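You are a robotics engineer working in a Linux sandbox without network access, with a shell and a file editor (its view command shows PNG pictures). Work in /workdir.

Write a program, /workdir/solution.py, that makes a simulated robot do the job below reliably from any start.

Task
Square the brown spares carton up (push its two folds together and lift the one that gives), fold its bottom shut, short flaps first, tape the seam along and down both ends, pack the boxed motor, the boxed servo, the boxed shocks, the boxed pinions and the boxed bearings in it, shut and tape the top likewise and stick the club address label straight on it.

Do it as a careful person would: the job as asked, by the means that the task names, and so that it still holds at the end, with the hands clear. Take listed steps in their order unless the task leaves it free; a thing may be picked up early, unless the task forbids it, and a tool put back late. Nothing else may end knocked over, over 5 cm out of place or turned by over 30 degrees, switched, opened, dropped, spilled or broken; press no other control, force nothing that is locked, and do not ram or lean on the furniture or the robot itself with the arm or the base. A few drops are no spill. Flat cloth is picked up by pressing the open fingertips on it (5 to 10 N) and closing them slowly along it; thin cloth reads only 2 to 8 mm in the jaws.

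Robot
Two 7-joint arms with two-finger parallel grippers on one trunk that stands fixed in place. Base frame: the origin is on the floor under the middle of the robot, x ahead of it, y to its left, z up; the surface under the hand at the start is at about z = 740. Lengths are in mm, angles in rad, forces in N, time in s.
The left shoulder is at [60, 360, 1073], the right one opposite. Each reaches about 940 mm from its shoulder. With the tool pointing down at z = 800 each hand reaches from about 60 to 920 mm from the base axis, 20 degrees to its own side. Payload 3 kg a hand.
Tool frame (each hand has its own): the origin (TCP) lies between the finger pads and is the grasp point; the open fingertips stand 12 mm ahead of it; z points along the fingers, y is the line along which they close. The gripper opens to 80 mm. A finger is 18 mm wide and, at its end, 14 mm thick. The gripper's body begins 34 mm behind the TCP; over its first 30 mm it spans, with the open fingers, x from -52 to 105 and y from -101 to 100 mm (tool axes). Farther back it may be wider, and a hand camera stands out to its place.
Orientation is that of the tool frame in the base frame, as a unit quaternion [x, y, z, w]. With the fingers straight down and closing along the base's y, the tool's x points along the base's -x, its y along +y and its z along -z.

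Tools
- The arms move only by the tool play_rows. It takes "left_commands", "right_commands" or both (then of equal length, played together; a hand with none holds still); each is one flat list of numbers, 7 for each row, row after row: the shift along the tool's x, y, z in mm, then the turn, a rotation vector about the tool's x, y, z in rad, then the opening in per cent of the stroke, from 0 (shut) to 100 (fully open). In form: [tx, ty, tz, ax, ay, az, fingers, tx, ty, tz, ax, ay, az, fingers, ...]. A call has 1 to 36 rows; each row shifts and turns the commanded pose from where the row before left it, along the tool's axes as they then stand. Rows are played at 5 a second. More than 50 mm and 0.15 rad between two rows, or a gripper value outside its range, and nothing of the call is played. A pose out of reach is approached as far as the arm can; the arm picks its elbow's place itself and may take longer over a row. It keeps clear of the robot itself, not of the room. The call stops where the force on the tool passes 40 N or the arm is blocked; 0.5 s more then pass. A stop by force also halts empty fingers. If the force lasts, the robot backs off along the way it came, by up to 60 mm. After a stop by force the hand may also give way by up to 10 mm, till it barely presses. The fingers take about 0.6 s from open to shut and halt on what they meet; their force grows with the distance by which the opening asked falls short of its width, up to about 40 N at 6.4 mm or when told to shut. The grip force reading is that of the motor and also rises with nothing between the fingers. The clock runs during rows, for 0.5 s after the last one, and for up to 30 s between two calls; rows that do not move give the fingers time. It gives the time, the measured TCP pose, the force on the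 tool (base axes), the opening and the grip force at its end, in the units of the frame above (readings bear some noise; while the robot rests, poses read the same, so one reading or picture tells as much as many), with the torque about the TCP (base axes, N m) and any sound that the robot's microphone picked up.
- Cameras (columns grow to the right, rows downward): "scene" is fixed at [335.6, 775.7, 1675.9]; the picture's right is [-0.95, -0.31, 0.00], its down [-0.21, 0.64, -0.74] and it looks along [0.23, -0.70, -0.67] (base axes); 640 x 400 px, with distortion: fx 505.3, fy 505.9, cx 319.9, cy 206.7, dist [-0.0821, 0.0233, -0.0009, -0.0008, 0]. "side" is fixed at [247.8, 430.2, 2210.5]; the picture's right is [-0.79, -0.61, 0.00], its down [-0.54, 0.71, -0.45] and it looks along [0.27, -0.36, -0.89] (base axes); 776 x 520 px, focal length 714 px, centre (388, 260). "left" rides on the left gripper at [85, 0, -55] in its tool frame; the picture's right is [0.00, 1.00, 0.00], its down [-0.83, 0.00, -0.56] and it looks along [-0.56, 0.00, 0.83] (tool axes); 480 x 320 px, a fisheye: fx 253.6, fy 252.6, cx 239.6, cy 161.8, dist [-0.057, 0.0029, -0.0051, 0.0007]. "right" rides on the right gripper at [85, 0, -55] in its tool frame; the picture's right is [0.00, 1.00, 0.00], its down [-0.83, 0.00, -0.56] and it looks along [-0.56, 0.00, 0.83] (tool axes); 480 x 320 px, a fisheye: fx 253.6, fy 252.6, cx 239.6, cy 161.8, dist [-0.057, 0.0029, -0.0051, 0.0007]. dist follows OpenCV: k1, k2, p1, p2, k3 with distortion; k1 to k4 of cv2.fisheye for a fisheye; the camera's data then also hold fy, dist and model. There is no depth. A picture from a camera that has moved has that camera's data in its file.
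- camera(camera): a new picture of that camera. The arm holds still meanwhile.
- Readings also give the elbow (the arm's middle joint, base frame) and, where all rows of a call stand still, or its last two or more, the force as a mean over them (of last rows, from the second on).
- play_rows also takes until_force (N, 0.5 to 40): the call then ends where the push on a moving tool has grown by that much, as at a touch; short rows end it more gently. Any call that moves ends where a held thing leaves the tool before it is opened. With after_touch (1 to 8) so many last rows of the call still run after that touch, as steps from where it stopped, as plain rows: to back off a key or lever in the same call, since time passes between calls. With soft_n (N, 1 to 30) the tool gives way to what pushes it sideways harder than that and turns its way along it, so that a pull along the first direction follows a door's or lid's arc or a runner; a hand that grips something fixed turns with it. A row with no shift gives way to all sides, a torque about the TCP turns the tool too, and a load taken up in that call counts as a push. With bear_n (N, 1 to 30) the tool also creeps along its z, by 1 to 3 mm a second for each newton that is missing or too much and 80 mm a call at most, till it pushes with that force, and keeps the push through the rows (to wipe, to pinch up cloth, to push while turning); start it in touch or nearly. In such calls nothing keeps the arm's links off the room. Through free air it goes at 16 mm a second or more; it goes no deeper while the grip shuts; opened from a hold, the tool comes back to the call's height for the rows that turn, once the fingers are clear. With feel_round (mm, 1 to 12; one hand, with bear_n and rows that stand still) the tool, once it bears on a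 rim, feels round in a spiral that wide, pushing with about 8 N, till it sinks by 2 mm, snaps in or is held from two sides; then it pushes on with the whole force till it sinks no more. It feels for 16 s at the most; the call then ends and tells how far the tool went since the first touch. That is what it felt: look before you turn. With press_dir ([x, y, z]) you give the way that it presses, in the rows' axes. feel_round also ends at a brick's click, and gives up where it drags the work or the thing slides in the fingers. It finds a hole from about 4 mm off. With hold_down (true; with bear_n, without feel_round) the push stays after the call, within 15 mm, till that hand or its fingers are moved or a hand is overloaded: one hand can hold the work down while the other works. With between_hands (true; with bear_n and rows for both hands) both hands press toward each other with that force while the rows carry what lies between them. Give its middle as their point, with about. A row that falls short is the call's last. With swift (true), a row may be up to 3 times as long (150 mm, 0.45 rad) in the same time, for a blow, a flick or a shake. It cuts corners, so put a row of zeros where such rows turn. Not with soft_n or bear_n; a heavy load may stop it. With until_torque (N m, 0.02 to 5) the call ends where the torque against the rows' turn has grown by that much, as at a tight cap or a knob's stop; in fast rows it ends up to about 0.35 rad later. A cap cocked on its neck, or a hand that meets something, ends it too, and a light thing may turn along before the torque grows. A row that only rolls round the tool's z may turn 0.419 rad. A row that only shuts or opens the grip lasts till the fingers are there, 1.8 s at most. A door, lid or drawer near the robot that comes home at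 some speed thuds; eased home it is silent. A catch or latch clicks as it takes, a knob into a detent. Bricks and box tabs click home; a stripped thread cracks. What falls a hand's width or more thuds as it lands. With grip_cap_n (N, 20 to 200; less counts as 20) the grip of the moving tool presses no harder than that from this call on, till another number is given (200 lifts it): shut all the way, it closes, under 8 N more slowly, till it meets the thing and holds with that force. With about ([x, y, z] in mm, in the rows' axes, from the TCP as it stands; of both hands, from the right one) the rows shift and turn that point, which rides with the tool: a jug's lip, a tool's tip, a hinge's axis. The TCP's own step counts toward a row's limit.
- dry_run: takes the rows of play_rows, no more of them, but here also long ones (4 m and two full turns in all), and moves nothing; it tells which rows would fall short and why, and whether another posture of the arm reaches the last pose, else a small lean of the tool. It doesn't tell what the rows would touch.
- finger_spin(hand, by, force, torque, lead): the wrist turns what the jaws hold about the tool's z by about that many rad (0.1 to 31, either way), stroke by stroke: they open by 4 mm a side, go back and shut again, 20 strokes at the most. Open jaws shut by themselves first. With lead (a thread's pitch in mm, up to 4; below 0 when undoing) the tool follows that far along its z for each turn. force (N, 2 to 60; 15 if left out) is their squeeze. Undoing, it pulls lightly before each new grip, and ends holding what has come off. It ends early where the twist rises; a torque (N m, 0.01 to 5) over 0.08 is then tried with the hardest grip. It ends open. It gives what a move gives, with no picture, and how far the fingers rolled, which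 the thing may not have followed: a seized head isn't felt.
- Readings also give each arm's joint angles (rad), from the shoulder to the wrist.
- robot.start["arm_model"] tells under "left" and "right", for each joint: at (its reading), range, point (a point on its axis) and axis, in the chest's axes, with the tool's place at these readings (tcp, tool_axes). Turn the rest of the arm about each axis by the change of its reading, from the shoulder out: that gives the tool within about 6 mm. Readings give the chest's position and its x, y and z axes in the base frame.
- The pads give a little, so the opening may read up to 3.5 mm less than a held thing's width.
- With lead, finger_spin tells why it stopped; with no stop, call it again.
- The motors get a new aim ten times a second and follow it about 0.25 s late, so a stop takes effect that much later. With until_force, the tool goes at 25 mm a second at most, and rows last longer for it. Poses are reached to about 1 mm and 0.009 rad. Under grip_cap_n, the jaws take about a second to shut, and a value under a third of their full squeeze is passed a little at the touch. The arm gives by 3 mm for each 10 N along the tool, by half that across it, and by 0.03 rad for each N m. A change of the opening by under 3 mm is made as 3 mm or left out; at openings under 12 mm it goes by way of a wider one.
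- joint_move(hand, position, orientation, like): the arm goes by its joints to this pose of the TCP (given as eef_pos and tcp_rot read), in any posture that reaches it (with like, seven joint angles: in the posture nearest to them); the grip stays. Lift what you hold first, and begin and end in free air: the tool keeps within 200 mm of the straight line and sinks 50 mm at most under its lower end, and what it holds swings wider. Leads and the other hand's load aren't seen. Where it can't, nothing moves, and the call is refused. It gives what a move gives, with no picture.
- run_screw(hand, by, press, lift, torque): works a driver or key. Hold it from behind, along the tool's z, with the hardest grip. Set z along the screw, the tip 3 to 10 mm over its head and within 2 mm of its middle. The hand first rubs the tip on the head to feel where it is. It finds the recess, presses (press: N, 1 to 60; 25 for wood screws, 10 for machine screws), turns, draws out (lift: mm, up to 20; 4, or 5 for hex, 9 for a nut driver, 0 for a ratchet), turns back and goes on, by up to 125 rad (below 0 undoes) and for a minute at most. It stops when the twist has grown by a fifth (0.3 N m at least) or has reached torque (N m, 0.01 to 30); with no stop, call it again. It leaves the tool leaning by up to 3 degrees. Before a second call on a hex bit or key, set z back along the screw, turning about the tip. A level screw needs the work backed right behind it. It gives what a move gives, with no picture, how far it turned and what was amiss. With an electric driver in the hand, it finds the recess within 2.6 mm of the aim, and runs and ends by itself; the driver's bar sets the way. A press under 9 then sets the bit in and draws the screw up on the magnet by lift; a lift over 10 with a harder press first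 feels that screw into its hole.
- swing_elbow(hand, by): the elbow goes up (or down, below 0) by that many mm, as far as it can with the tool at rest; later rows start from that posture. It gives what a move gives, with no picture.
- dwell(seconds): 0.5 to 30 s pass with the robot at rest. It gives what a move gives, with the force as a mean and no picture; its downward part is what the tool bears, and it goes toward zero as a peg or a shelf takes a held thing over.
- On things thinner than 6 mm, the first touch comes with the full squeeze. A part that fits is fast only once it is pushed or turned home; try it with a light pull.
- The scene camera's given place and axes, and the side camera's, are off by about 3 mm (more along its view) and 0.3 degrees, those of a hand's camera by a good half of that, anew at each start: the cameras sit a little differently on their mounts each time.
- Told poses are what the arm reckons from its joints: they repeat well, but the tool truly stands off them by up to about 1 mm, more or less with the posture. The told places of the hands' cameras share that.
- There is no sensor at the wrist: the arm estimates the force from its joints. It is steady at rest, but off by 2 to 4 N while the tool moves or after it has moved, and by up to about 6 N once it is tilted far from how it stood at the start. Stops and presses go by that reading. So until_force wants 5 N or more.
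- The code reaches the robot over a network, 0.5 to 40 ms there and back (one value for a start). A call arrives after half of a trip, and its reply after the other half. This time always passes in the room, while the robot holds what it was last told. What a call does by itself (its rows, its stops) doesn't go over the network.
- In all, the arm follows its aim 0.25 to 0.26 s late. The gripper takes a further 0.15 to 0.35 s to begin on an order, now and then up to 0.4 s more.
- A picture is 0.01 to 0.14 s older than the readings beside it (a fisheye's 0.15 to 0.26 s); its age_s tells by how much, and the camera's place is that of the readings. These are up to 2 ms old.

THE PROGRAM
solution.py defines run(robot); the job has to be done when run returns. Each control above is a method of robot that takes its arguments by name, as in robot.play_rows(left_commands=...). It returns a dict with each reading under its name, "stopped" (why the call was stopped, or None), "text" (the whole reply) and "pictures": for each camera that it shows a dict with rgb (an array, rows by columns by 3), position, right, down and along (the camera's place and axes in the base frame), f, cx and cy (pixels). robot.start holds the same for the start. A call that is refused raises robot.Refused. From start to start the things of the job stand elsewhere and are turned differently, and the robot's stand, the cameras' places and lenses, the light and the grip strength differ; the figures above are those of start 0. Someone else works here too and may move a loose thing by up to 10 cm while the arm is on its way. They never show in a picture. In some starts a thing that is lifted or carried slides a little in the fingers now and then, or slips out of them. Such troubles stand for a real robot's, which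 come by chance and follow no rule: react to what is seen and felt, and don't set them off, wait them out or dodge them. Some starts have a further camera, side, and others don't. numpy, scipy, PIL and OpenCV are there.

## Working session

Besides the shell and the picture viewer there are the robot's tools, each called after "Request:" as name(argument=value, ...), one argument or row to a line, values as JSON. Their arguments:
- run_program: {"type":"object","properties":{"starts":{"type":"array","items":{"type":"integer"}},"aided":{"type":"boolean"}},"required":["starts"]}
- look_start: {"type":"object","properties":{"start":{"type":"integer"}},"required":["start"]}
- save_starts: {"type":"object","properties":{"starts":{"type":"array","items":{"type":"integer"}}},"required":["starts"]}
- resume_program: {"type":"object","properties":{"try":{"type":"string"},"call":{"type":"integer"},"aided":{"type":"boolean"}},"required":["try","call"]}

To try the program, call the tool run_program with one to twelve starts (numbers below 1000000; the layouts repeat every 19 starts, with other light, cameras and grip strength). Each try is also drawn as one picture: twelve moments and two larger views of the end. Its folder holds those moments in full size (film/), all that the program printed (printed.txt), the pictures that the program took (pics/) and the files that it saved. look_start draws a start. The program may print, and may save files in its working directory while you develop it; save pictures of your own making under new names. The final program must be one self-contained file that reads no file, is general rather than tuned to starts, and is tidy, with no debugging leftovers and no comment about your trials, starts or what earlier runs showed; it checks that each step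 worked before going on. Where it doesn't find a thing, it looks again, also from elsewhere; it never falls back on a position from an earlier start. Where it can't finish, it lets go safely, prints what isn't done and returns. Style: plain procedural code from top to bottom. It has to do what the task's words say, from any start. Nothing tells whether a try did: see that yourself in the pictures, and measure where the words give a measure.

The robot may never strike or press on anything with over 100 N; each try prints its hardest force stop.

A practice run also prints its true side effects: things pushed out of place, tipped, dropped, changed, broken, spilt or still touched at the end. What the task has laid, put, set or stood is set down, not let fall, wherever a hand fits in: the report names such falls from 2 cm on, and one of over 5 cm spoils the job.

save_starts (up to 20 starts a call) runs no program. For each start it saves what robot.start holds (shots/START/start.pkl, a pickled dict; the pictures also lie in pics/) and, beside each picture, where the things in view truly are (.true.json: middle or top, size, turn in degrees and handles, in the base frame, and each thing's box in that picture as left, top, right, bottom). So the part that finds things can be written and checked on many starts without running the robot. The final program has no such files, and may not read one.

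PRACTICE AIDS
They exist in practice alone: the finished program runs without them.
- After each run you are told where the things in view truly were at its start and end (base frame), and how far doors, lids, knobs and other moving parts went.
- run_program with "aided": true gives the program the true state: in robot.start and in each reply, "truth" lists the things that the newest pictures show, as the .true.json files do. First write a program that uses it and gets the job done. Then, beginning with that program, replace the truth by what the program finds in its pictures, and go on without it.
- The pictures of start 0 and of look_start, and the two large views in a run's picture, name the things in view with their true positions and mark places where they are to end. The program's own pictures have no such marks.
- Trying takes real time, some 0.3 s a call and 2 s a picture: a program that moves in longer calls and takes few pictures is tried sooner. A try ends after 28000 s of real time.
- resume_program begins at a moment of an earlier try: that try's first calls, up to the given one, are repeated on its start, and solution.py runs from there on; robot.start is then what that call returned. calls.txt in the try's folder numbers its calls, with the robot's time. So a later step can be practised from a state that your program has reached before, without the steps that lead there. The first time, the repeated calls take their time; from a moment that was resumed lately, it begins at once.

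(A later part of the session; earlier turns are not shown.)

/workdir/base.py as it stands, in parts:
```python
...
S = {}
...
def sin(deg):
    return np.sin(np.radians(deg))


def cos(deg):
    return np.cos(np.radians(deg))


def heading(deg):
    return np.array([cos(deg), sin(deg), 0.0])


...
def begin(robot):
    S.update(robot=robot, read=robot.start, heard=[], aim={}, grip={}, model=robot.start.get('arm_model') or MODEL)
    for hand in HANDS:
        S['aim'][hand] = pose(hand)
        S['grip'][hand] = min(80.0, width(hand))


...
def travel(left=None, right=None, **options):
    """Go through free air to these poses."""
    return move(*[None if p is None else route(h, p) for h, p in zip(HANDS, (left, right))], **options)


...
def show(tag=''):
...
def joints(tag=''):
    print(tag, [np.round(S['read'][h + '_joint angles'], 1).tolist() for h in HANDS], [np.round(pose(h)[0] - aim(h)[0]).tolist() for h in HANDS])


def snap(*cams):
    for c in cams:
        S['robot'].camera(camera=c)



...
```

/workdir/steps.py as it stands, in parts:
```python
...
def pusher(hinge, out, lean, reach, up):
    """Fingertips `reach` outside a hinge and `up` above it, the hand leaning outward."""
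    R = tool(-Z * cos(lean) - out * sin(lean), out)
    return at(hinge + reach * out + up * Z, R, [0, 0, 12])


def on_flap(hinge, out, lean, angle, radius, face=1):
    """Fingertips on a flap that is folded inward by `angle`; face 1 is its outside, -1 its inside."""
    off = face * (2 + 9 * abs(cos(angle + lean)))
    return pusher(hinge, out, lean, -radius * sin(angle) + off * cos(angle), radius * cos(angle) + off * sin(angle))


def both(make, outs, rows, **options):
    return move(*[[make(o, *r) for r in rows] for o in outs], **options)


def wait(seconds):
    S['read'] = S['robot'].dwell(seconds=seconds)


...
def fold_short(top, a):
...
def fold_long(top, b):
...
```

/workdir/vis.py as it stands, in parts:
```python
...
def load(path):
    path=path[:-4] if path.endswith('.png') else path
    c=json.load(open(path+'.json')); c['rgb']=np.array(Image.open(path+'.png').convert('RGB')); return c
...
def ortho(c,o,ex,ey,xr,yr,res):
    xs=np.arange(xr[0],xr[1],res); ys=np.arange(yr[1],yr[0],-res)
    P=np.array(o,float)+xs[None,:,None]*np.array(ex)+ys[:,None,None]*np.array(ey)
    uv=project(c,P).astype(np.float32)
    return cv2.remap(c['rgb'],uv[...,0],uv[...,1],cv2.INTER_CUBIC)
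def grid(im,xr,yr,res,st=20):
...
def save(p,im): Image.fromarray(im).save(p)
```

```bash
cd /workdir && cat steps.py && echo ------- && cat exp.py && cat mk.sh
```

```text
CORNER = [-9, 0, 12]


def square_up(base, u, top=132):
    """base: the middle of the lower long wall on the table; u: from the fixed fold to the one that gives."""
    hinge = base + 100 * u + 4 * Z

    def stay(t):
        lean = np.interp(t, [0, 35, 75], [10, 10, 24])
        R = tool(-Z * cos(lean) + u * sin(lean), -u)
        squeeze = np.interp(t, [0, 15, 35, 70, 82, 90, 100], [6, 6, 1, -3, -3, -18, -45])
        return at(base + (-100 + squeeze) * u + (0.5 + 18 * sin(lean)) * Z, R, CORNER)

    def give(t):
        R = tool(-Z * cos(10) - u * sin(10), u)
        squeeze = np.interp(t, [0, 15, 35, 80], [6, 6, 2, 0])
        sink = np.interp(t, [0, 30, 70, 81, 98, 112, 130], [-0.5, 0, 3, 11, 11, 5, 3])
        return at(hinge + (140 - sink) * (cos(t) * u + sin(t) * Z) - squeeze * u + 0.5 * Z, R, CORNER)

    a, b = stay(2), give(2)
    S['grip'].update(left=48, right=48)
    move((a[0] - 13 * u + 90 * Z, a[1]), (b[0] + 13 * u + 90 * Z, b[1]))
    move((a[0] - 13 * u, a[1]), (b[0] + 13 * u, b[1]), speed=100)
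    move(a, b, speed=15); show('squeezed')
    ts = np.arange(2, 21, 2)
    move([stay(t) for t in ts], [give(t) for t in ts], speed=20); show('20')
    ts = np.arange(20, 101, 2)
    move([stay(t) for t in ts], [give(t) for t in ts], speed=45); show('100')
    move(shifted('left', 60 * Z - 20 * u), speed=120)
    move(shifted('left', -100 * u + 60 * Z), speed=120); show('free')
    move(right=[give(t) for t in np.arange(100, top + 1, 2)], speed=60); show('most')
    wait(20)
    move(right=[give(t) for t in np.arange(top, 119, -2)], speed=60); show('120')
    move(right=[(give(t)[0]+(120-t)*.3*Z,give(t)[1]) for t in np.arange(120, 89, -2)], speed=40); show('90')
    move(right=shifted('right', 40 * Z), speed=60); show('done')


def flip(middle, e, half, turn, end, tilts, roll0=0):
    """Squeeze the carton between both hands along e (from the right hand to the left one) and roll it about e."""
    def poses(share, reach, lift=True):
        angle = turn * share
        tilt = np.interp(share, np.linspace(0, 1, len(tilts)), tilts)
        x = rot(e, roll0 + angle) @ Z
        c = middle + (end - middle) * share
        out = []
        for hand in HANDS:
            inward = -SIDE[hand] * e
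            R = tool(inward * cos(tilt) - x * sin(tilt), x)
            out.append((c - inward * (reach + 12 * cos(tilt) + 9 * abs(sin(tilt))) + x * 12 * sin(tilt), R))
        return out
    return poses


def turn_over(top, a, end):
    """Squeeze the long walls between both hands and roll the carton over onto its taped bottom."""
    b = np.cross(Z, a)
    poses = flip(top - 67 * Z, b, 74, 180, end, [-18, 0, 25], -180)
    raised = lambda share, reach, up: [(p + up * Z, R) for p, R in poses(share, reach)]
    S['grip'].update(left=50, right=50)
    travel(*raised(0, 135, 190)); joints()
    move(*raised(0, 105, 0), speed=150); joints()
    move(*raised(0, 69, 0), speed=30); show('squeezed')
    shares = np.linspace(0, 1, 19)
    way = [raised(s, 69, np.interp(s, [0, 0.3, 0.6, 1], [35, 85, 85, 25])) for s in shares]
    move(*way[0], speed=50)
    move(*zip(*way), speed=80, spin=0.5); show('turned'); joints()
    move(*raised(1, 69, 0), speed=25); show('down')
    move(*raised(1, 90, 0), speed=40); show('off')
    move(*raised(1, 130, 170))


def pusher(hinge, out, lean, reach, up):
    """Fingertips `reach` outside a hinge and `up` above it, the hand leaning outward."""
    R = tool(-Z * cos(lean) - out * sin(lean), out)
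    return at(hinge + reach * out + up * Z, R, [0, 0, 12])


def on_flap(hinge, out, lean, angle, radius, face=1):
    """Fingertips on a flap that is folded inward by `angle`; face 1 is its outside, -1 its inside."""
    off = face * (2 + 9 * abs(cos(angle + lean)))
    return pusher(hinge, out, lean, -radius * sin(angle) + off * cos(angle), radius * cos(angle) + off * sin(angle))


def both(make, outs, rows, **options):
    return move(*[[make(o, *r) for r in rows] for o in outs], **options)


def wait(seconds):
    S['read'] = S['robot'].dwell(seconds=seconds)


def turn_carton(top, a, end):
    """Pinch the far long flap and draw the standing carton round till its seam points ahead."""
    by = np.degrees(np.arctan2(a[1], -a[0]))
    def grip(share, up):
        along = rot(Z, by * share) @ a
        return top + (end - top) * share + 72 * np.cross(along, Z) + (54 + up) * Z, tool(-Z, along)
    S['grip'].update(left=40)
    travel(left=grip(0, 60)); joints()
    move(left=grip(0, 0), speed=100)
    jaws(left=0); show('grip')
    move(left=[grip(s, 1) for s in np.linspace(0, 1, 13)], speed=80, spin=0.5); show('turned')
    jaws(left=40)
    move(left=grip(1, 60)); show('off')


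def spread(rim, out, half, opening, most):
    """Bend two opposite flaps outward, the left hand's one toward `out`."""
    outs = (out, -out)
    S['grip'].update(left=opening, right=opening)
    inner = 28 if half < 80 else 16
    free = lambda o, reach, up: pusher(rim + half * o, o, inner if reach < 0 else 15, reach, up)
    flap = lambda o, angle, r: on_flap(rim + half * o, o, np.interp(angle, [-70, -15], [10, inner]), angle, r, -1)
    travel(*[free(o, -25, 100) for o in outs]); joints()
    both(free, outs, [(-25, 50)], speed=80); show('in')
    both(flap, outs, [(a, 55) for a in range(-15, -most - 1, -10)], speed=60); show('most')
    both(flap, outs, [(a, 55) for a in range(10 - most, -24, 10)], speed=80)
    both(free, outs, [(5, 110)], speed=120); show('out')


def fold_short(top, a):
    outs = (a, -a)
    S['grip'].update(left=60, right=60)
    free = lambda o, reach, up: pusher(top + 102 * o - 4 * Z, o, 8 if reach > 20 else 18, reach, up)
    flap = lambda o, angle, r: on_flap(top + 102 * o - 4 * Z, o, np.interp(angle, [0, 70, 100, 150], [8, 22, 22, 17]), angle, r)
    travel(*[free(o, 38, 110) for o in outs]); joints()
    both(free, outs, [(38, 52)], speed=80); show('in')
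    radius = lambda t: np.interp(t, [0, 70, 130], [52, 42, 36])
    both(flap, outs, [(t, radius(t)) for t in range(0, 91, 10)], speed=60); show('90')
    both(flap, outs, [(t, radius(t)) for t in range(90, 151, 10)], speed=40); show('most')
    wait(12)
    both(flap, outs, [(t, radius(t)) for t in range(150, 49, -10)], speed=50); show('60')
    both(free, outs, [(0, 110)], speed=120); show('out')


def fold_long(top, b):
    outs = (b, -b)
    S['grip'].update(left=80, right=80)
    free = lambda o, reach, up: pusher(top + 72 * o, o, 12, reach, up)
    flap = lambda o, angle, r: on_flap(top + 72 * o, o, np.interp(angle, [0, 60], [12, 35]), angle, r)
    travel(*[free(o, 78, 110) for o in outs]); joints()
    both(free, outs, [(78, 32)], speed=100); show('in')
    both(free, outs, [(30, 38)], speed=60)
    both(flap, outs, [(t, 42) for t in range(0, 93, 4)], speed=50); show('90')
    wait(10)
    both(flap, outs, [(t, 42) for t in range(90, 29, -10)], speed=60); show('30')
    both(free, outs, [(20, 110)], speed=120); show('out')


GUN_TILT = 20
GUN_GRIP = np.array([-44.0, -19.0, 3.0]), tool([-sin(GUN_TILT), 0, -cos(GUN_TILT)], -X)
ROLLER = np.array([140.0, -52.0, 0.0])


def gun_pose(point, a, lean):
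    """The hand's pose that has the roller's middle at a point and the handle leaning back against a."""
    gx, gy = a * sin(lean) - Z * cos(lean), a * cos(lean) + Z * sin(lean)
    G = np.column_stack([gx, gy, np.cross(gx, gy)])
    return point + G @ (GUN_GRIP[0] - ROLLER), G @ GUN_GRIP[1]


def take_gun(centre, yaw):
    G = rot(Z, yaw)
    grip = np.array([*centre[:2], 767.0]) + G @ GUN_GRIP[0], G @ GUN_GRIP[1]
    S['grip'].update(right=60)
    travel(right=(grip[0] + 200 * Z, grip[1]))
    move(right=(grip[0] + 30 * Z, grip[1]), speed=150)
    move(right=grip, speed=50); g('at gun')
    jaws(right=0); g('grip')
    move(right=(grip[0] + 260 * Z, grip[1]), speed=150); g('lifted')
    return grip


def put_gun(grip):
    travel(right=(grip[0] + 200 * Z, grip[1]))
    move(right=(grip[0] + 40 * Z, grip[1]), speed=150)
    move(right=(grip[0] + 0.5 * Z, grip[1]), speed=40); g('down')
    jaws(right=60)
    move(right=(grip[0] + 200 * Z, grip[1]))


def tape_wall(edge, out, a, lean, depths, press):
    """Roll along an end wall, pressing harder at each stretch until the tape is heard to come off the roll."""
    for depth in depths:
        S['heard'] = []
        for _ in range(8):
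            move(right=gun_pose(edge - depth * Z + (12 - press) * out, a, lean), speed=40); g('%d %.1f %s' % (depth, press, S['heard']))
            if 'rip' in S['heard']:
                break
            press += 1.5
        else:
            raise Failed('the tape does not take on an end wall')


def tape(top, a):
    b = np.cross(Z, a)
    face = top + 2 * Z
    roller = lambda along, up, lean: gun_pose(face + along * a + up * Z, a, lean)
    across = lambda up: pusher(top - 78 * a, -a, 20, 0, up)
    beside = lambda reach, up: pusher(top + 58 * b, b, 40, reach, up)
    S['grip'].update(left=60)
    travel(left=across(90))
    move(left=[across(50), across(-3)], speed=50)
    travel(right=roller(135, 70, -15))
    move(right=roller(125, -52, -15), speed=80)
    tape_wall(face + 104 * a, a, a, -15, (52, 31, 10), 6)
    move(right=[roller(104 + 13 * cos(t), 13 * sin(t), t / 4.5 - 15) for t in range(0, 91, 30)] + [roller(92, 16, 5)], speed=40)
    S['heard'], free, up = [], force('right')[2], 14.0
    for _ in range(8):
        move(right=roller(90, up, 5), speed=20); g('top %.1f' % up)
        push = force('right')[2] - free
        up -= np.clip((9 - push) / 2.4, -3, 2.5)
        if push > 5:
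            break
    move(right=roller(25, up, 5), speed=40); g('mid %s' % S['heard'])
    move(left=shifted('left', 25 * Z), speed=60)
    move(left=shifted('left', 50 * Z + 120 * b - 20 * a))
    travel(left=beside(30, 60))
    move(left=[beside(0, 25), beside(0, -1)], speed=40)
    move(right=roller(-98, up, 5), speed=40); g('end %s' % S['heard'])
    radius = up + 3.5
    move(right=[roller(-104 - radius * sin(t), radius * cos(t), 5 + t * 0.73) for t in range(0, 91, 15)], speed=80); g('corner')
    tape_wall(face - 104 * a, -a, a, 71, (10, 31, 52), 18 - radius)
    S['heard'] = []
    move(right=roller(-102 - radius, -60, 45), speed=60)
    move(right=roller(-102 - radius, -60, 35), speed=20); g('blade')
    move(right=roller(-102 - radius, -44, 38), speed=25); g('cut %s' % S['heard'])
    move(right=[roller(-145, -40, 38), roller(-145, 70, 20)], speed=120); g('away %s' % S['heard'])
    move(left=shifted('left', 25 * Z), speed=60)
    move(left=shifted('left', 60 * Z + 100 * b))


def g(tag):
    r=S['read']
    print(tag,'w',r['right_gripper_width'],r['right_grasp_force'],'F',np.round(force('right')),'T',np.round(r['right_ft_torque'],1)[1],'L',np.round(force('left')), np.round(r['right_joint angles'],1)[[3,5,6]])
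-------
STAGE=0
FAKE=False
def around(top,l,r,far=230,up=190):
    travel(pusher(top,heading(l),12,far,up), pusher(top,heading(r),12,far,up))
def run(robot):
    begin(robot)
    top=np.array([574,-82,843.]); a=X; b=Y
    around(top,135,-45)
    spread(top-4*Z,-a,102,60,85)
    around(top,135,-45)
    S['grip'].update(left=80,right=80)
    around(top,90,-90,260)
    for name,hand,c,cam,tilt,h,x,floor in (('motor','left',(483,188),128,0,40,0,744),('servo','left',(553,177),144,0,26,-52,748),
        ('shocks','left',(710,103),34,15,22,48,748),('pinions','left',(419,65),133,0,20,0,784),('bearings','right',(762,-72),17,0,24,48,770)):
        R=tool(-Z*cos(tilt)+heading(cam)*sin(tilt),heading(cam)); p=np.array([*c,TABLE+h+2+tilt/10])
        S['grip'][hand]=80
        travel(**{hand:(p+220*Z,R)}); go(hand,(p,R),speed=150); jaws(**{hand:0}); 
        go(hand,(p+230*Z,R)); print(name,width(hand),force(hand))
        q=top+x*a; q[2]=max(812,floor+h+3)
        travel(**{hand:(q+170*Z,tool(-Z,-a if x>=0 else a))})
        go(hand,shifted(hand,-110*Z),speed=150)
        go(hand,shifted(hand,-60*Z),speed=50); show('low')
        jaws(**{hand:min(80,width(hand)+9)}); print(S['heard']); S['heard']=[]
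        go(hand,shifted(hand,170*Z),speed=150); 
        if name=='bearings': snap(hand)
        travel(**{hand:pusher(top,SIDE[hand]*Y,12,260,190)})
    snap('side'); show('end')
#!/bin/bash
cd /workdir; cat base.py steps.py exp.py > solution.py; python3 -m py_compile solution.py
```

```bash
cd /workdir; cat vis.py; cat things.py; cat last.py; cat fake.py
```

```text
import numpy as np, cv2, json
from PIL import Image
def load(path):
    path=path[:-4] if path.endswith('.png') else path
    c=json.load(open(path+'.json')); c['rgb']=np.array(Image.open(path+'.png').convert('RGB')); return c
def project(c, P):
    P=np.asarray(P,float)
    q=(P-c['position'])@np.array([c['right'],c['down'],c['along']],float).T
    d=c.get('dist',[0]*5)
    if c.get('model')=='fisheye':
        r=np.maximum(np.hypot(q[...,0],q[...,1]),1e-9); t=np.arctan2(r,q[...,2]); t2=t*t
        k=t*(1+t2*(d[0]+t2*(d[1]+t2*(d[2]+t2*d[3]))))/r
        x,y=q[...,0]*k,q[...,1]*k
    else:
        z=np.maximum(q[...,2],1e-3); a,b=q[...,0]/z,q[...,1]/z; r2=a*a+b*b
        k=1+r2*(d[0]+r2*(d[1]+r2*d[4]))
        x=a*k+2*d[2]*a*b+d[3]*(r2+2*a*a); y=b*k+d[2]*(r2+2*b*b)+2*d[3]*a*b
    return np.stack([c['cx']+c['f']*x,c['cy']+c.get('fy',c['f'])*y],-1)
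def ray(c,uv):
    K=np.array([[c['f'],0,c['cx']],[0,c.get('fy',c['f']),c['cy']],[0,0,1]])
    uv=np.array(uv,float).reshape(-1,1,2)
    if c.get('model')=='fisheye': n=cv2.fisheye.undistortPoints(uv,K,np.array(c['dist'],float))
    else: n=cv2.undistortPoints(uv,K,np.array(c.get('dist',[0]*5),float))
    d=np.c_[n.reshape(-1,2),np.ones(len(n))]@np.array([c['right'],c['down'],c['along']],float)
    return d/np.linalg.norm(d,axis=1)[:,None]
def ortho(c,o,ex,ey,xr,yr,res):
    xs=np.arange(xr[0],xr[1],res); ys=np.arange(yr[1],yr[0],-res)
    P=np.array(o,float)+xs[None,:,None]*np.array(ex)+ys[:,None,None]*np.array(ey)
    uv=project(c,P).astype(np.float32)
    return cv2.remap(c['rgb'],uv[...,0],uv[...,1],cv2.INTER_CUBIC)
def grid(im,xr,yr,res,st=20):
    im=im.copy(); ov=im.copy()
    for x in range(int(np.ceil(xr[0]/st))*st,int(xr[1]),st):
        i=int(round((x-xr[0])/res)); cv2.line(ov,(i,0),(i,im.shape[0]),(0,255,255),1)
    for y in range(int(np.ceil(yr[0]/st))*st,int(yr[1]),st):
        j=int(round((yr[1]-y)/res)); cv2.line(ov,(0,j),(im.shape[1],j),(0,255,255),1)
    im=cv2.addWeighted(im,.8,ov,.2,0)
    for x in range(int(np.ceil(xr[0]/st))*st,int(xr[1]),st):
        cv2.putText(im,str(x),(int((x-xr[0])/res)+1,10),0,.35,(255,255,0),1)
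    for y in range(int(np.ceil(yr[0]/st))*st,int(yr[1]),st):
        cv2.putText(im,str(y),(0,int((yr[1]-y)/res)-1),0,.35,(255,255,0),1)
    return im
def save(p,im): Image.fromarray(im).save(p)
import json,glob,numpy as np,cv2
from vis import *
def things(n):
    d={}
    for f in glob.glob(f'shots/{n}/pics/*.true.json'):
        j=json.load(open(f)); j=j['things'] if isinstance(j,dict) and 'things' in j else j
        if isinstance(j,dict): j=[v for v in j.values() if isinstance(v,list) and v and isinstance(v[0],dict)][0]
        for t in j: d[t['name']]=t
    return d
if __name__=='__main__':
  for n in range(19):
    d=things(n)
    f=lambda k:(str([int(x) for x in d[k]['centre'][:2]]+[int(d[k]['yaw'])]).replace(' ','') if k in d else '-')
    print(n,'C',f('brown spares carton'),'G',f('red tape gun'),'L',f('club address label'),*[f('boxed '+b) for b in ('motor','servo','shocks','pinions','bearings')], 'side' if glob.glob(f'shots/{n}/pics/*side.png') else '')
  print(sorted(set(k for n in range(19) for k in things(n) if 'carton' not in k)))
  print(things(8)['boxed motor'])
import sys,glob
from PIL import Image
d=sorted(glob.glob('runs/*'))[-1]
n=int(sys.argv[1]); cols=int(sys.argv[2]); crop=eval(sys.argv[3]) if len(sys.argv)>3 else (260,60,620,300)
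f=sorted(glob.glob(d+'/pics/*.png'))[-n:]
ims=[Image.open(x) for x in f]
ims=[(m.crop(crop) if 'side' in x else m).resize((480,320),Image.LANCZOS) for m,x in zip(ims,f)]
W=Image.new('RGB',(480*cols,320*((n+cols-1)//cols)))
for i,m in enumerate(ims): W.paste(m,(480*(i%cols),320*(i//cols)))
W.save('v/a.png'); print([x.split('/')[-1] for x in f])
"""Kinematic dry check of solution.py (no contact)."""
import sys, pickle, runpy, numpy as np, ik, json
from scipy.spatial.transform import Rotation as Rot
class Refused(Exception): pass
class Fake:
    Refused=Refused
    def __init__(s,start):
        s.start=pickle.load(open(f'shots/{start}/start.pkl','rb'))
        s.start['truth']=json.load(open(f'shots/{start}/pics/000_scene.true.json'))
        s.r=dict(s.start); s.q={h:np.array(s.r[h+'_joint angles']) for h in ('left','right')}
        s.aim={h:(np.array(s.r[h+'_eef_pos']),Rot.from_quat(s.r[h+'_tcp_rot']).as_matrix()) for h in s.q}
        s.n=0; s.t=0
    def out(s):
        for h in s.q:
            s.r[h+'_eef_pos']=list(s.aim[h][0]); s.r[h+'_tcp_rot']=list(Rot.from_matrix(s.aim[h][1]).as_quat()); s.r[h+'_joint angles']=list(s.q[h])
        s.r.update(stopped=None,text='',clock=s.t); s.n+=1; return dict(s.r)
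    def play_rows(s,**k):
        for h in s.q:
            if h+'_commands' not in k: continue
            rows=np.reshape(k[h+'_commands'],(-1,7)); assert 1<=len(rows)<=36
            worst=(9,0);miss=0
            for r in rows:
                assert np.linalg.norm(r[:3])<=50 and np.linalg.norm(r[3:6])<=0.15 and 0<=r[6]<=100,r
                p,R=s.aim[h]; s.aim[h]=p+R@r[:3],R@Rot.from_rotvec(r[3:6]).as_matrix()
                s.q[h],e,a=ik.ik(h,*s.aim[h],s.q[h],it=14,null=0.05); miss=max(miss,e+a*100)
                m=np.minimum(s.q[h]-ik.LO,ik.HI-s.q[h]); worst=min(worst,(m.min(),m.argmin()+1))
            s.r[h+'_gripper_width']=rows[-1][6]*.8
            if worst[0]<0.2 or miss>1: print('   [fake] call',s.n+1,[f.name for f in __import__('traceback').extract_stack()[2:] if f.name not in('move','play','play_rows','travel','both')][-1:],h,'margin %.2f J%d'%worst,'miss %.0f'%miss,np.round(s.q[h],1))
        s.t+=len(rows)/5+.5
        return s.out()
    def joint_move(s,hand,position,orientation,like=None):
        p,R=np.array(position),Rot.from_quat(orientation).as_matrix()
        c=ik.sols(hand,p,R,12)
        if not c: raise Refused('no posture')
        s.q[hand]=min(c,key=lambda q:np.linalg.norm(q-(like or s.q[hand]))); s.aim[hand]=p,R; s.t+=3
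        return s.out()
    def dwell(s,seconds): s.t+=seconds; return s.out()
    def camera(s,camera): return {'pictures':s.start['pictures']}
if __name__=='__main__':
    f=Fake(int(sys.argv[1]) if len(sys.argv)>1 else 8)
    g=runpy.run_path('solution.py'); g['run'].__globals__['show']=lambda *a:None
    g['run'].__globals__['STAGE']=0; g['run'].__globals__['FAKE']=True; g['run'].__globals__['joints']=lambda *a:None
    g['run'](f); print('fake time',f.t,'calls',f.n)
```

```bash
cd /workdir && python3 - <<'E'
import re
s=open('steps.py').read()
a=s.index('def on_flap'); b=s.index('def both')
s=s[:a]+'''def on_flap(hinge, out, lean, angle, radius, face=1):
    """Fingertips on a flap that is folded inward by `angle`; face 1 is its outside, -1 its inside."""
    if face * (angle + lean) < 0 and face > 0:
        # The flap leans out farther than the fingers do, so its edge rests against their sides.
        past = FLAP - radius
        return pusher(hinge, out, lean, -FLAP * sin(angle) - past * sin(lean) + 11 * cos(lean),
                      FLAP * cos(angle) - past * cos(lean) - 11 * sin(lean))
    off = face * (2 + 9 * abs(cos(angle + lean)))
    return pusher(hinge, out, lean, -radius * sin(angle) + off * cos(angle), radius * cos(angle) + off * sin(angle))


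'''+s[b:]
a=s.index('def fold_short'); b=s.index('def fold_long')
s=s[:a]+'''def fold_short(top, a, most):
    outs = (a, -a)
    S['grip'].update(left=60, right=60)
    free = lambda o, reach, up: pusher(top + 102 * o - 4 * Z, o, 18, reach, up)
    flap = lambda o, angle: on_flap(top + 102 * o - 4 * Z, o, np.interp(angle, [-70, 0, 70, 100, 150], [18, 10, 22, 22, 17]), angle,
                                    np.interp(angle, [0, 70, 130], [52, 42, 36]))
    travel(*[free(o, 88, 110) for o in outs]); joints()
    both(free, outs, [(88, 2)], speed=100); show('in')
    both(flap, outs, [(t,) for t in range(-70, 1, 10)], speed=60); show('0')
    both(flap, outs, [(t,) for t in range(0, 91, 10)], speed=60); show('90')
    both(flap, outs, [(t,) for t in np.linspace(90, most, 7)], speed=40); show('most')
    wait(12)
    both(flap, outs, [(t,) for t in np.linspace(most, 50, 10)], speed=50); show('60')
    both(free, outs, [(0, 110)], speed=120); show('out')


'''+s[b:]
s=s.replace("CORNER = [-9, 0, 12]","CORNER = [-9, 0, 12]\nFLAP = 70")
open('steps.py','w').write(s)
open('exp.py','w').write('''STAGE=0
FAKE=False
def around(top,l,r,far=230,up=190):
    travel(pusher(top,heading(l),12,far,up), pusher(top,heading(r),12,far,up))
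def run(robot):
    begin(robot)
    top=np.array([556,-90,843.]); a=X; b=Y
    around(top,135,-45)
    fold_short(top,-a,128)
    around(top,135,-45)
    snap('side')
    fold_long(top,b)
    snap('side'); show('end')
''')
E
./mk.sh && python3 fake.py 8
```

```text
   [fake] call 2 ['fold_short'] right margin 0.07 J4 miss 13 [ 0.3  1.3  0.2  0.2 -0.   1.9 -2.8]
   [fake] call 3 ['fold_short'] right margin 0.43 J4 miss 3 [ 0.3  1.2  0.1  0.6 -0.   1.6 -2.8]
fake time 48.69999999999999 calls 17
```

Request:
resume_program(
  try="044_start8",
  call=178,
  aided=true,
)

```text
start 8: the program crashed; ended at 388 s after 2 calls; force stops 0; side effects: boxed motor was let fall 3 cm into its place; boxed servo was let fall 4 cm into its place; boxed shocks was let fall 3 cm into its place; boxed bearings was let fall 2 cm into its place; picture: runs/045_start8/film.png
truly, at the start (base frame, mm): brown spares carton middle [549.0, -82.0, 742.0], turned -92.0 degrees; boxed motor middle [483.0, 188.0, 760.0], turned 128.0 degrees; brown spares carton inside top [504.0, -81.0, 813.0], turned -92.0 degrees; boxed servo middle [605.0, 142.0, 753.0], turned -39.0 degrees; boxed shocks middle [710.0, 103.0, 751.0], turned 34.0 degrees; boxed pinions middle [419.0, 65.0, 750.0], turned -47.0 degrees; boxed bearings middle [762.0, -72.0, 752.0], turned -163.0 degrees; club address label middle [848.0, 153.0, 815.0], turned -89.0 degrees; brown spares carton back top flap middle [630.0, -225.0, 751.0], turned to 0.0 degrees (shut 90.0, open 0.0); brown spares carton right top flap middle [625.0, -255.0, 744.0], turned to -0.0 degrees (shut 90.0, open 0.0); brown spares carton back wall middle [544.0, -222.0, 751.0], turned to 178.0 degrees (shut 90.0, open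 0.0); brown spares carton right wall middle [543.0, -253.0, 744.0], turned to 2.0 degrees (shut 90.0, open 0.0); red tape gun middle [674.0, -398.0, 769.0], turned 10.0 degrees; brown spares carton front top flap middle [635.0, -85.0, 742.0], turned to 0.0 degrees (shut 90.0, open 0.0); brown spares carton back bottom flap middle [458.0, -219.0, 751.0], turned to 0.0 degrees (shut 90.0, open 0.0); brown spares carton left top flap middle [632.0, -55.0, 748.0], turned to 0.0 degrees (shut 90.0, open 0.0)
truly, at the end (base frame, mm): brown spares carton middle [557.0, -162.0, 792.0], turned -180.0 degrees; boxed motor middle [556.0, -90.0, 764.0], turned -180.0 degrees; brown spares carton inside top [556.0, -90.0, 748.0], turned -180.0 degrees; boxed servo middle [505.0, -92.0, 760.0], turned -179.0 degrees; boxed shocks middle [616.0, -85.0, 758.0], turned 179.0 degrees; boxed pinions middle [560.0, -86.0, 794.0], turned 1.0 degrees; boxed bearings middle [625.0, -80.0, 781.0], turned 0.0 degrees; club address label middle [848.0, 153.0, 815.0], turned -89.0 degrees; brown spares carton right top flap middle [431.0, -91.0, 866.0], turned to -40.5 degrees (shut 90.0, open 0.0); brown spares carton left top flap middle [690.0, -89.0, 854.0], turned to -65.3 degrees (shut 90.0, open 0.0); brown spares carton right wall middle [454.0, -91.0, 792.0], turned to 89.8 degrees (shut 90.0, open 0.0); brown spares carton left wall middle [658.0, -90.0, 792.0], turned to 89.8 degrees (shut 90.0, open 0.0); brown spares carton front top flap middle [557.0, -188.0, 868.0], turned to -45.9 degrees (shut 90.0, open 0.0); brown spares carton back top flap middle [555.0, 7.0, 868.0], turned to -45.7 degrees (shut 90.0, open 0.0); brown spares carton right bottom flap middle [490.0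, -91.0, 745.0], turned to 89.7 degrees (shut 90.0, open 0.0); brown spares carton left bottom flap middle [622.0, -90.0, 745.0], turned to 89.7 degrees (shut 90.0, open 0.0)
truly, parts that move: brown spares carton back top flap turns from 90 (shut) to 0 (open) degrees: 0 at the start, -75.9 to 0 on the way, -45.7 at the end; brown spares carton right top flap turns from 90 (shut) to 0 (open) degrees: -0 at the start, -83.8 to -0 on the way, -40.5 at the end; brown spares carton back wall turns from 90 (shut) to 0 (open) degrees: 178 at the start, 90.2 to 178 on the way, 90.2 at the end; brown spares carton right wall turns from 90 (shut) to 0 (open) degrees: 2 at the start, 2 to 89.8 on the way, 89.8 at the end; brown spares carton front top flap turns from 90 (shut) to 0 (open) degrees: 0 at the start, -66.4 to 0 on the way, -45.9 at the end; brown spares carton back bottom flap turns from 90 (shut) to 0 (open) degrees: 0 at the start, 0 to 90.1 on the way, 90 at the end; brown spares carton left top flap turns from 90 (shut) to 0 (open) degrees: 0 at the start, -119.8 to 0 on the way, -65.3 at the end; brown spares carton left wall turns from 90 (shut) to 0 (open) degrees: 89.8 at the start, 89.8 to 89.8 on the way, 89.8 at the end
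  !! right hand out of reach, approached as far as the arm can: row 6 (row 6: the arm is stretched; short by 8.0 mm and 0.035 rad)
reach [[-0.6, -1.1, 1.6, 2.3, 1.1, 1.0, 0.4], [0.3, 1.1, 0.2, 0.5, -0.1, 1.8, -2.7]] [[-1.0, 1.0, -0.0], [-2.0, -9.0, 2.0]]
Traceback (most recent call last):
  File "solution.py", line 486, in run
    fold_short(top,-a,128)
    ~~~~~~~~~~^^^^^^^^^^^^
  File "solution.py", line 368, in fold_short
    travel(*[free(o, 88, 110) for o in outs]); joints()
    ~~~~~~^^^^^^^^^^^^^^^^^^^^^^^^^^^^^^^^^^^
  File "solution.py", line 186, in travel
    return move(*[None if p is None else route(h, p) for h, p in zip(HANDS, (left, right))], **options)
  File "solution.py", line 107, in move
    return play(dense, **options)
  File "solution.py", line 130, in play
    joints('reach'); raise Failed('out of reach')
                     ^^^^^^^^^^^^^^^^^^^^^^^^^^^^
<run_path>.Failed: out of reach
```

```bash
cd /workdir && python3 - <<'E'
s=open('steps.py').read()
s=s.replace("free = lambda o, reach, up: pusher(top + 102 * o - 4 * Z, o, 18, reach, up)","free = lambda o, reach, up: pusher(top + 102 * o - 4 * Z, o, 3 if reach else 18, reach, up)")
s=s.replace("[18, 10, 22, 22, 17]","[3, 8, 22, 22, 17]").replace("free(o, 88, 110)","free(o, 86, 95)").replace("[(88, 2)]","[(86, 6)]")
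open('steps.py','w').write(s)
E
./mk.sh && python3 fake.py 8
```

```text
fake time 48.29999999999999 calls 17
```

Request:
resume_program(
  try="044_start8",
  call=178,
  aided=true,
)

```text
start 8: the program ran to its end; ended at 431 s after 19 calls; force stops 2, the hardest at 62 N; side effects: boxed motor was let fall 3 cm into its place; boxed servo was let fall 4 cm into its place; boxed shocks was let fall 3 cm into its place; boxed bearings was let fall 2 cm into its place; picture: runs/046_start8/film.png
truly, at the start (base frame, mm): brown spares carton middle [549.0, -82.0, 742.0], turned -92.0 degrees; boxed motor middle [483.0, 188.0, 760.0], turned 128.0 degrees; brown spares carton inside top [504.0, -81.0, 813.0], turned -92.0 degrees; boxed servo middle [605.0, 142.0, 753.0], turned -39.0 degrees; boxed shocks middle [710.0, 103.0, 751.0], turned 34.0 degrees; boxed pinions middle [419.0, 65.0, 750.0], turned -47.0 degrees; boxed bearings middle [762.0, -72.0, 752.0], turned -163.0 degrees; club address label middle [848.0, 153.0, 815.0], turned -89.0 degrees; brown spares carton back top flap middle [630.0, -225.0, 751.0], turned to 0.0 degrees (shut 90.0, open 0.0); brown spares carton right top flap middle [625.0, -255.0, 744.0], turned to -0.0 degrees (shut 90.0, open 0.0); brown spares carton back wall middle [544.0, -222.0, 751.0], turned to 178.0 degrees (shut 90.0, open 0.0); brown spares carton right wall middle [543.0, -253.0, 744.0], turned to 2.0 degrees (shut 90.0, open 0.0); red tape gun middle [674.0, -398.0, 769.0], turned 10.0 degrees; brown spares carton front top flap middle [635.0, -85.0, 742.0], turned to 0.0 degrees (shut 90.0, open 0.0); brown spares carton back bottom flap middle [458.0, -219.0, 751.0], turned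 to 0.0 degrees (shut 90.0, open 0.0); brown spares carton left top flap middle [632.0, -55.0, 748.0], turned to 0.0 degrees (shut 90.0, open 0.0)
truly, at the end (base frame, mm): brown spares carton middle [558.0, -162.0, 792.0], turned 180.0 degrees; boxed motor middle [558.0, -91.0, 763.0], turned 180.0 degrees; boxed shocks middle [618.0, -85.0, 758.0], turned 179.0 degrees; boxed pinions middle [561.0, -86.0, 793.0], turned 0.0 degrees; club address label middle [848.0, 153.0, 815.0], turned -89.0 degrees; brown spares carton front top flap middle [558.0, -165.0, 879.0], turned to -3.9 degrees (shut 90.0, open 0.0); brown spares carton back top flap middle [558.0, -15.0, 879.0], turned to -5.1 degrees (shut 90.0, open 0.0); brown spares carton right top flap middle [490.0, -90.0, 850.0], turned to 72.7 degrees (shut 90.0, open 0.0); brown spares carton left top flap middle [625.0, -91.0, 848.0], turned to 75.9 degrees (shut 90.0, open 0.0); brown spares carton back wall middle [558.0, -19.0, 792.0], turned to 90.3 degrees (shut 90.0, open 0.0); brown spares carton right wall middle [456.0, -90.0, 792.0], turned to 89.7 degrees (shut 90.0, open 0.0); brown spares carton left wall middle [660.0, -91.0, 792.0], turned to 89.7 degrees (shut 90.0, open 0.0); brown spares carton front bottom flap middle [558.0, -127.0, 742.0], turned to 90.0 degrees (shut 90.0, open 0.0); brown spares carton left bottom flap middle [624.0, -91.0, 745.0], turned to 89.7 degrees (shut 90.0, open 0.0); red tape gun middle [675.0, -400.0, 769.0], turned 10.0 degrees; blue battery strap middle [598.0, 255.0, 747.0], turned 0.0 degrees
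truly, parts that move: brown spares carton back top flap turns from 90 (shut) to 0 (open) degrees: 0 at the start, -46.7 to 9.4 on the way, -5.1 at the end; brown spares carton right top flap turns from 90 (shut) to 0 (open) degrees: -0 at the start, -40.5 to 121.5 on the way, 72.7 at the end; brown spares carton back wall turns from 90 (shut) to 0 (open) degrees: 178 at the start, 90.2 to 178 on the way, 90.3 at the end; brown spares carton right wall turns from 90 (shut) to 0 (open) degrees: 2 at the start, 2 to 89.8 on the way, 89.7 at the end; brown spares carton front top flap turns from 90 (shut) to 0 (open) degrees: 0 at the start, -45.9 to 10.7 on the way, -3.9 at the end; brown spares carton back bottom flap turns from 90 (shut) to 0 (open) degrees: 0 at the start, 0 to 90 on the way, 90 at the end; brown spares carton left top flap turns from 90 (shut) to 0 (open) degrees: 0 at the start, -65.3 to 126.7 on the way, 75.9 at the end; brown spares carton left wall turns from 90 (shut) to 0 (open) degrees: 89.8 at the start, 89.7 to 89.8 on the way, 89.7 at the end
 [[-0.8, -0.9, 1.6, 2.2, 1.0, 1.1, 0.3], [0.2, 0.8, 0.3, 1.3, -0.2, 1.2, -2.7]] [[-1.0, 1.0, -0.0], [0.0, -0.0, -0.0]]
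in C[557, -162, 792] y-180 t90 Ktf=-46 Kw=90 ftf=-46 lbf=90 ltf=-65 lw=90 rbf=90 rtf=-40 rw=90 | L [-1  0  0] R [1 0 1]
0 C[554, -162, 792] y180 t90 Ktf=-46 Kw=90 ftf=-46 lbf=90 ltf=-3 lw=90 rbf=90 rtf=2 rw=90 | L [-1 -1 -1] R [2 1 1]
90 C[554, -162, 792] y180 t90 Ktf=-46 Kw=90 ftf=-46 lbf=90 ltf=87 lw=90 rbf=90 rtf=87 rw=90 | L [ 3 -2  4] R [0 0 8]
most C[554, -162, 792] y180 t90 Kbf=90 Ktf=-47 Kw=90 lbf=90 ltf=127 lw=90 rbf=90 rtf=121 rw=90 | L [1 0 4] R [-4  1  6]
60 C[554, -162, 792] y180 t90 Ktf=-46 Kw=90 ftf=-46 lbf=90 ltf=76 lw=90 rbf=90 rtf=73 rw=90 | L [ 0  0 -1] R [ 1  1 -1]
out C[554, -162, 792] y180 t90 Ktf=-46 Kw=90 ftf=-46 lbf=90 ltf=76 lw=90 rbf=90 rtf=73 rw=90 | L [ 0  0 -2] R [0 0 1]
 [[-1.6, -0.4, 2.0, 2.1, 0.7, 0.9, -1.6], [0.0, 0.0, 0.2, 2.4, 0.3, 0.8, -1.6]] [[-0.0, 0.0, 0.0], [-0.0, -1.0, 1.0]]
in C[554, -162, 792] y180 t90 Kbf=90 Ktf=-46 Kw=90 fbf=90 ftf=-46 ltf=76 lw=90 rtf=73 rw=90 | L [ 0 -1  0] R [0 0 1]
  !! stopped in row 6 (right hand): the force on the tool passed its limit at 58 N (the readings are from after the stop); the commanded pose is now the measured one
90 C[558, -162, 792] y180 t90 Kbf=90 Ktf=9 Kw=90 fbf=90 ftf=10 ltf=76 lw=90 rtf=73 rw=90 | L [-1  4  3] R [ 0 -2  1]
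  !! stopped in row 3 (left hand): the force on the tool passed its limit at 62 N (the readings are from after the stop); the commanded pose is now the measured one
30 C[558, -162, 792] y180 t90 Kbf=90 Ktf=9 Kw=90 fbf=90 ftf=10 ltf=76 lw=90 rtf=73 rw=90 | L [-4  3  4] R [-1 -4  4]
out C[558, -162, 792] y180 t90 Kbf=90 Ktf=-5 Kw=90 fbf=90 ftf=-4 ltf=76 lw=90 rtf=73 rw=90 | L [0 0 0] R [ 0  0 -1]
end C[558, -162, 792] y180 t90 Kbf=90 Ktf=-5 Kw=90 fbf=90 ftf=-4 ltf=76 lw=90 rtf=73 rw=90 | L [0 0 0] R [ 0  0 -1]
```

```bash
cd /workdir && python3 things.py | head -22; ls shots/8/pics; python3 - <<'E'
from vis import *
c=load('shots/8/pics/000_side.png')
im=ortho(c,[0,0,740],[0,-1,0],[1,0,0],(-480,680),(230,1020),1.2)
save('v/a.png',grid(im,(-480,680),(230,1020),1.2,100))
E
```

```text
0 C [579,-102,-98] G - L [870,179,-86] [764,147,52] [583,72,-121] [799,-30,-124] [690,38,177] [499,125,-94] side
1 C [635,-105,-107] G - L [821,106,-69] [542,87,178] [447,-71,19] [624,132,-9] [626,51,-87] [703,95,158] side
2 C [654,-77,-65] G - L [853,204,-99] [528,183,-124] [663,193,-178] [735,174,165] [642,82,-119] [776,84,-52] side
3 C [704,-37,-72] G - L [931,237,-117] [558,111,-130] [643,198,-155] [727,207,-70] [810,234,-40] [758,112,106] side
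4 C [534,-210,-148] G - L [824,111,-73] [716,96,-164] [504,136,170] [737,-132,163] [615,-50,137] [468,-44,70] side
5 C - G - L [817,186,-97] [590,178,47] [493,48,-78] [732,63,36] [610,102,-93] [410,19,-55] side
6 C [641,-80,-78] G - L [857,144,-88] [519,142,39] [512,43,109] [655,166,-78] [695,87,-89] [634,76,177] side
7 C [607,-143,-76] G - L [816,144,-94] [498,145,-74] [676,45,9] [709,120,-93] [523,13,-152] [799,-31,171] side
8 C [549,-82,-92] G [674,-398,10] L [848,153,-89] [483,188,128] [605,142,-39] [710,103,34] [419,65,-47] [762,-72,-163] side
9 C - G - L [849,87,-89] [610,8,-67] [677,86,-75] [428,19,-86] [787,-48,72] [703,-5,173] side
10 C [553,-124,-63] G [614,-438,10] L [824,118,-69] [727,60,171] [440,106,-46] [598,118,62] [520,60,74] [832,-16,159] side
11 C [520,-183,-107] G - L [836,22,-74] [691,-31,-114] [441,39,172] [717,-211,-28] [598,-18,-13] [811,-107,22] side
12 C [681,-139,-108] G - L [825,138,-87] [520,135,173] [515,45,-65] [425,120,14] [621,33,-18] [711,80,127] side
13 C [617,10,-54] G [726,-307,7] L [931,213,-77] [679,224,166] [783,115,-28] [833,205,-139] [832,33,174] [507,160,-79] side
14 C [595,-179,-102] G - L [806,46,-87] [651,67,166] [446,-32,-113] [681,-21,115] [583,-11,-76] [759,-115,88] side
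15 C - G [649,-368,13] L [802,149,-92] [652,113,-123] [551,191,-69] [409,191,15] [674,-18,155] [706,-174,137] side
16 C [601,-69,-77] G - L [807,199,-101] [566,165,-83] [479,73,162] [441,202,-61] [582,81,-78] [648,80,15] side
17 C [639,-156,-116] G [672,-440,9] L [824,154,-109] [552,57,-169] [427,53,144] [427,147,110] [631,36,55] [816,30,-1] side
18 C - G [713,-347,3] L [871,142,-91] [468,131,0] [573,121,-104] [772,62,-119] [649,137,96] [832,-40,56] side
['blue battery strap', 'boxed bearings', 'boxed motor', 'boxed pinions', 'boxed servo', 'boxed shocks', 'club address label', 'front left buggy wheel', 'gold thumb nut', 'label feeder', 'long stick pack', 'rear left buggy wheel', 'rear right buggy wheel', 'red finned motor clamp', 'red tape gun', 'silver buggy motor', 'yellow capped oil']
{'name': 'boxed motor', 'centre': [483.0, 188.0, 760.0], 'size': [42.0, 62.0, 40.0], 'yaw': 128.0, 'tilt': 0, 'foot_top_z': [740.0, 780.0], 'box': [224, 4, 278, 54]}
000_left.json
000_left.png
000_left.true.json
000_right.json
000_right.png
000_right.true.json
000_scene.json
000_scene.png
000_scene.true.json
000_side.json
000_side.png
000_side.true.json
```

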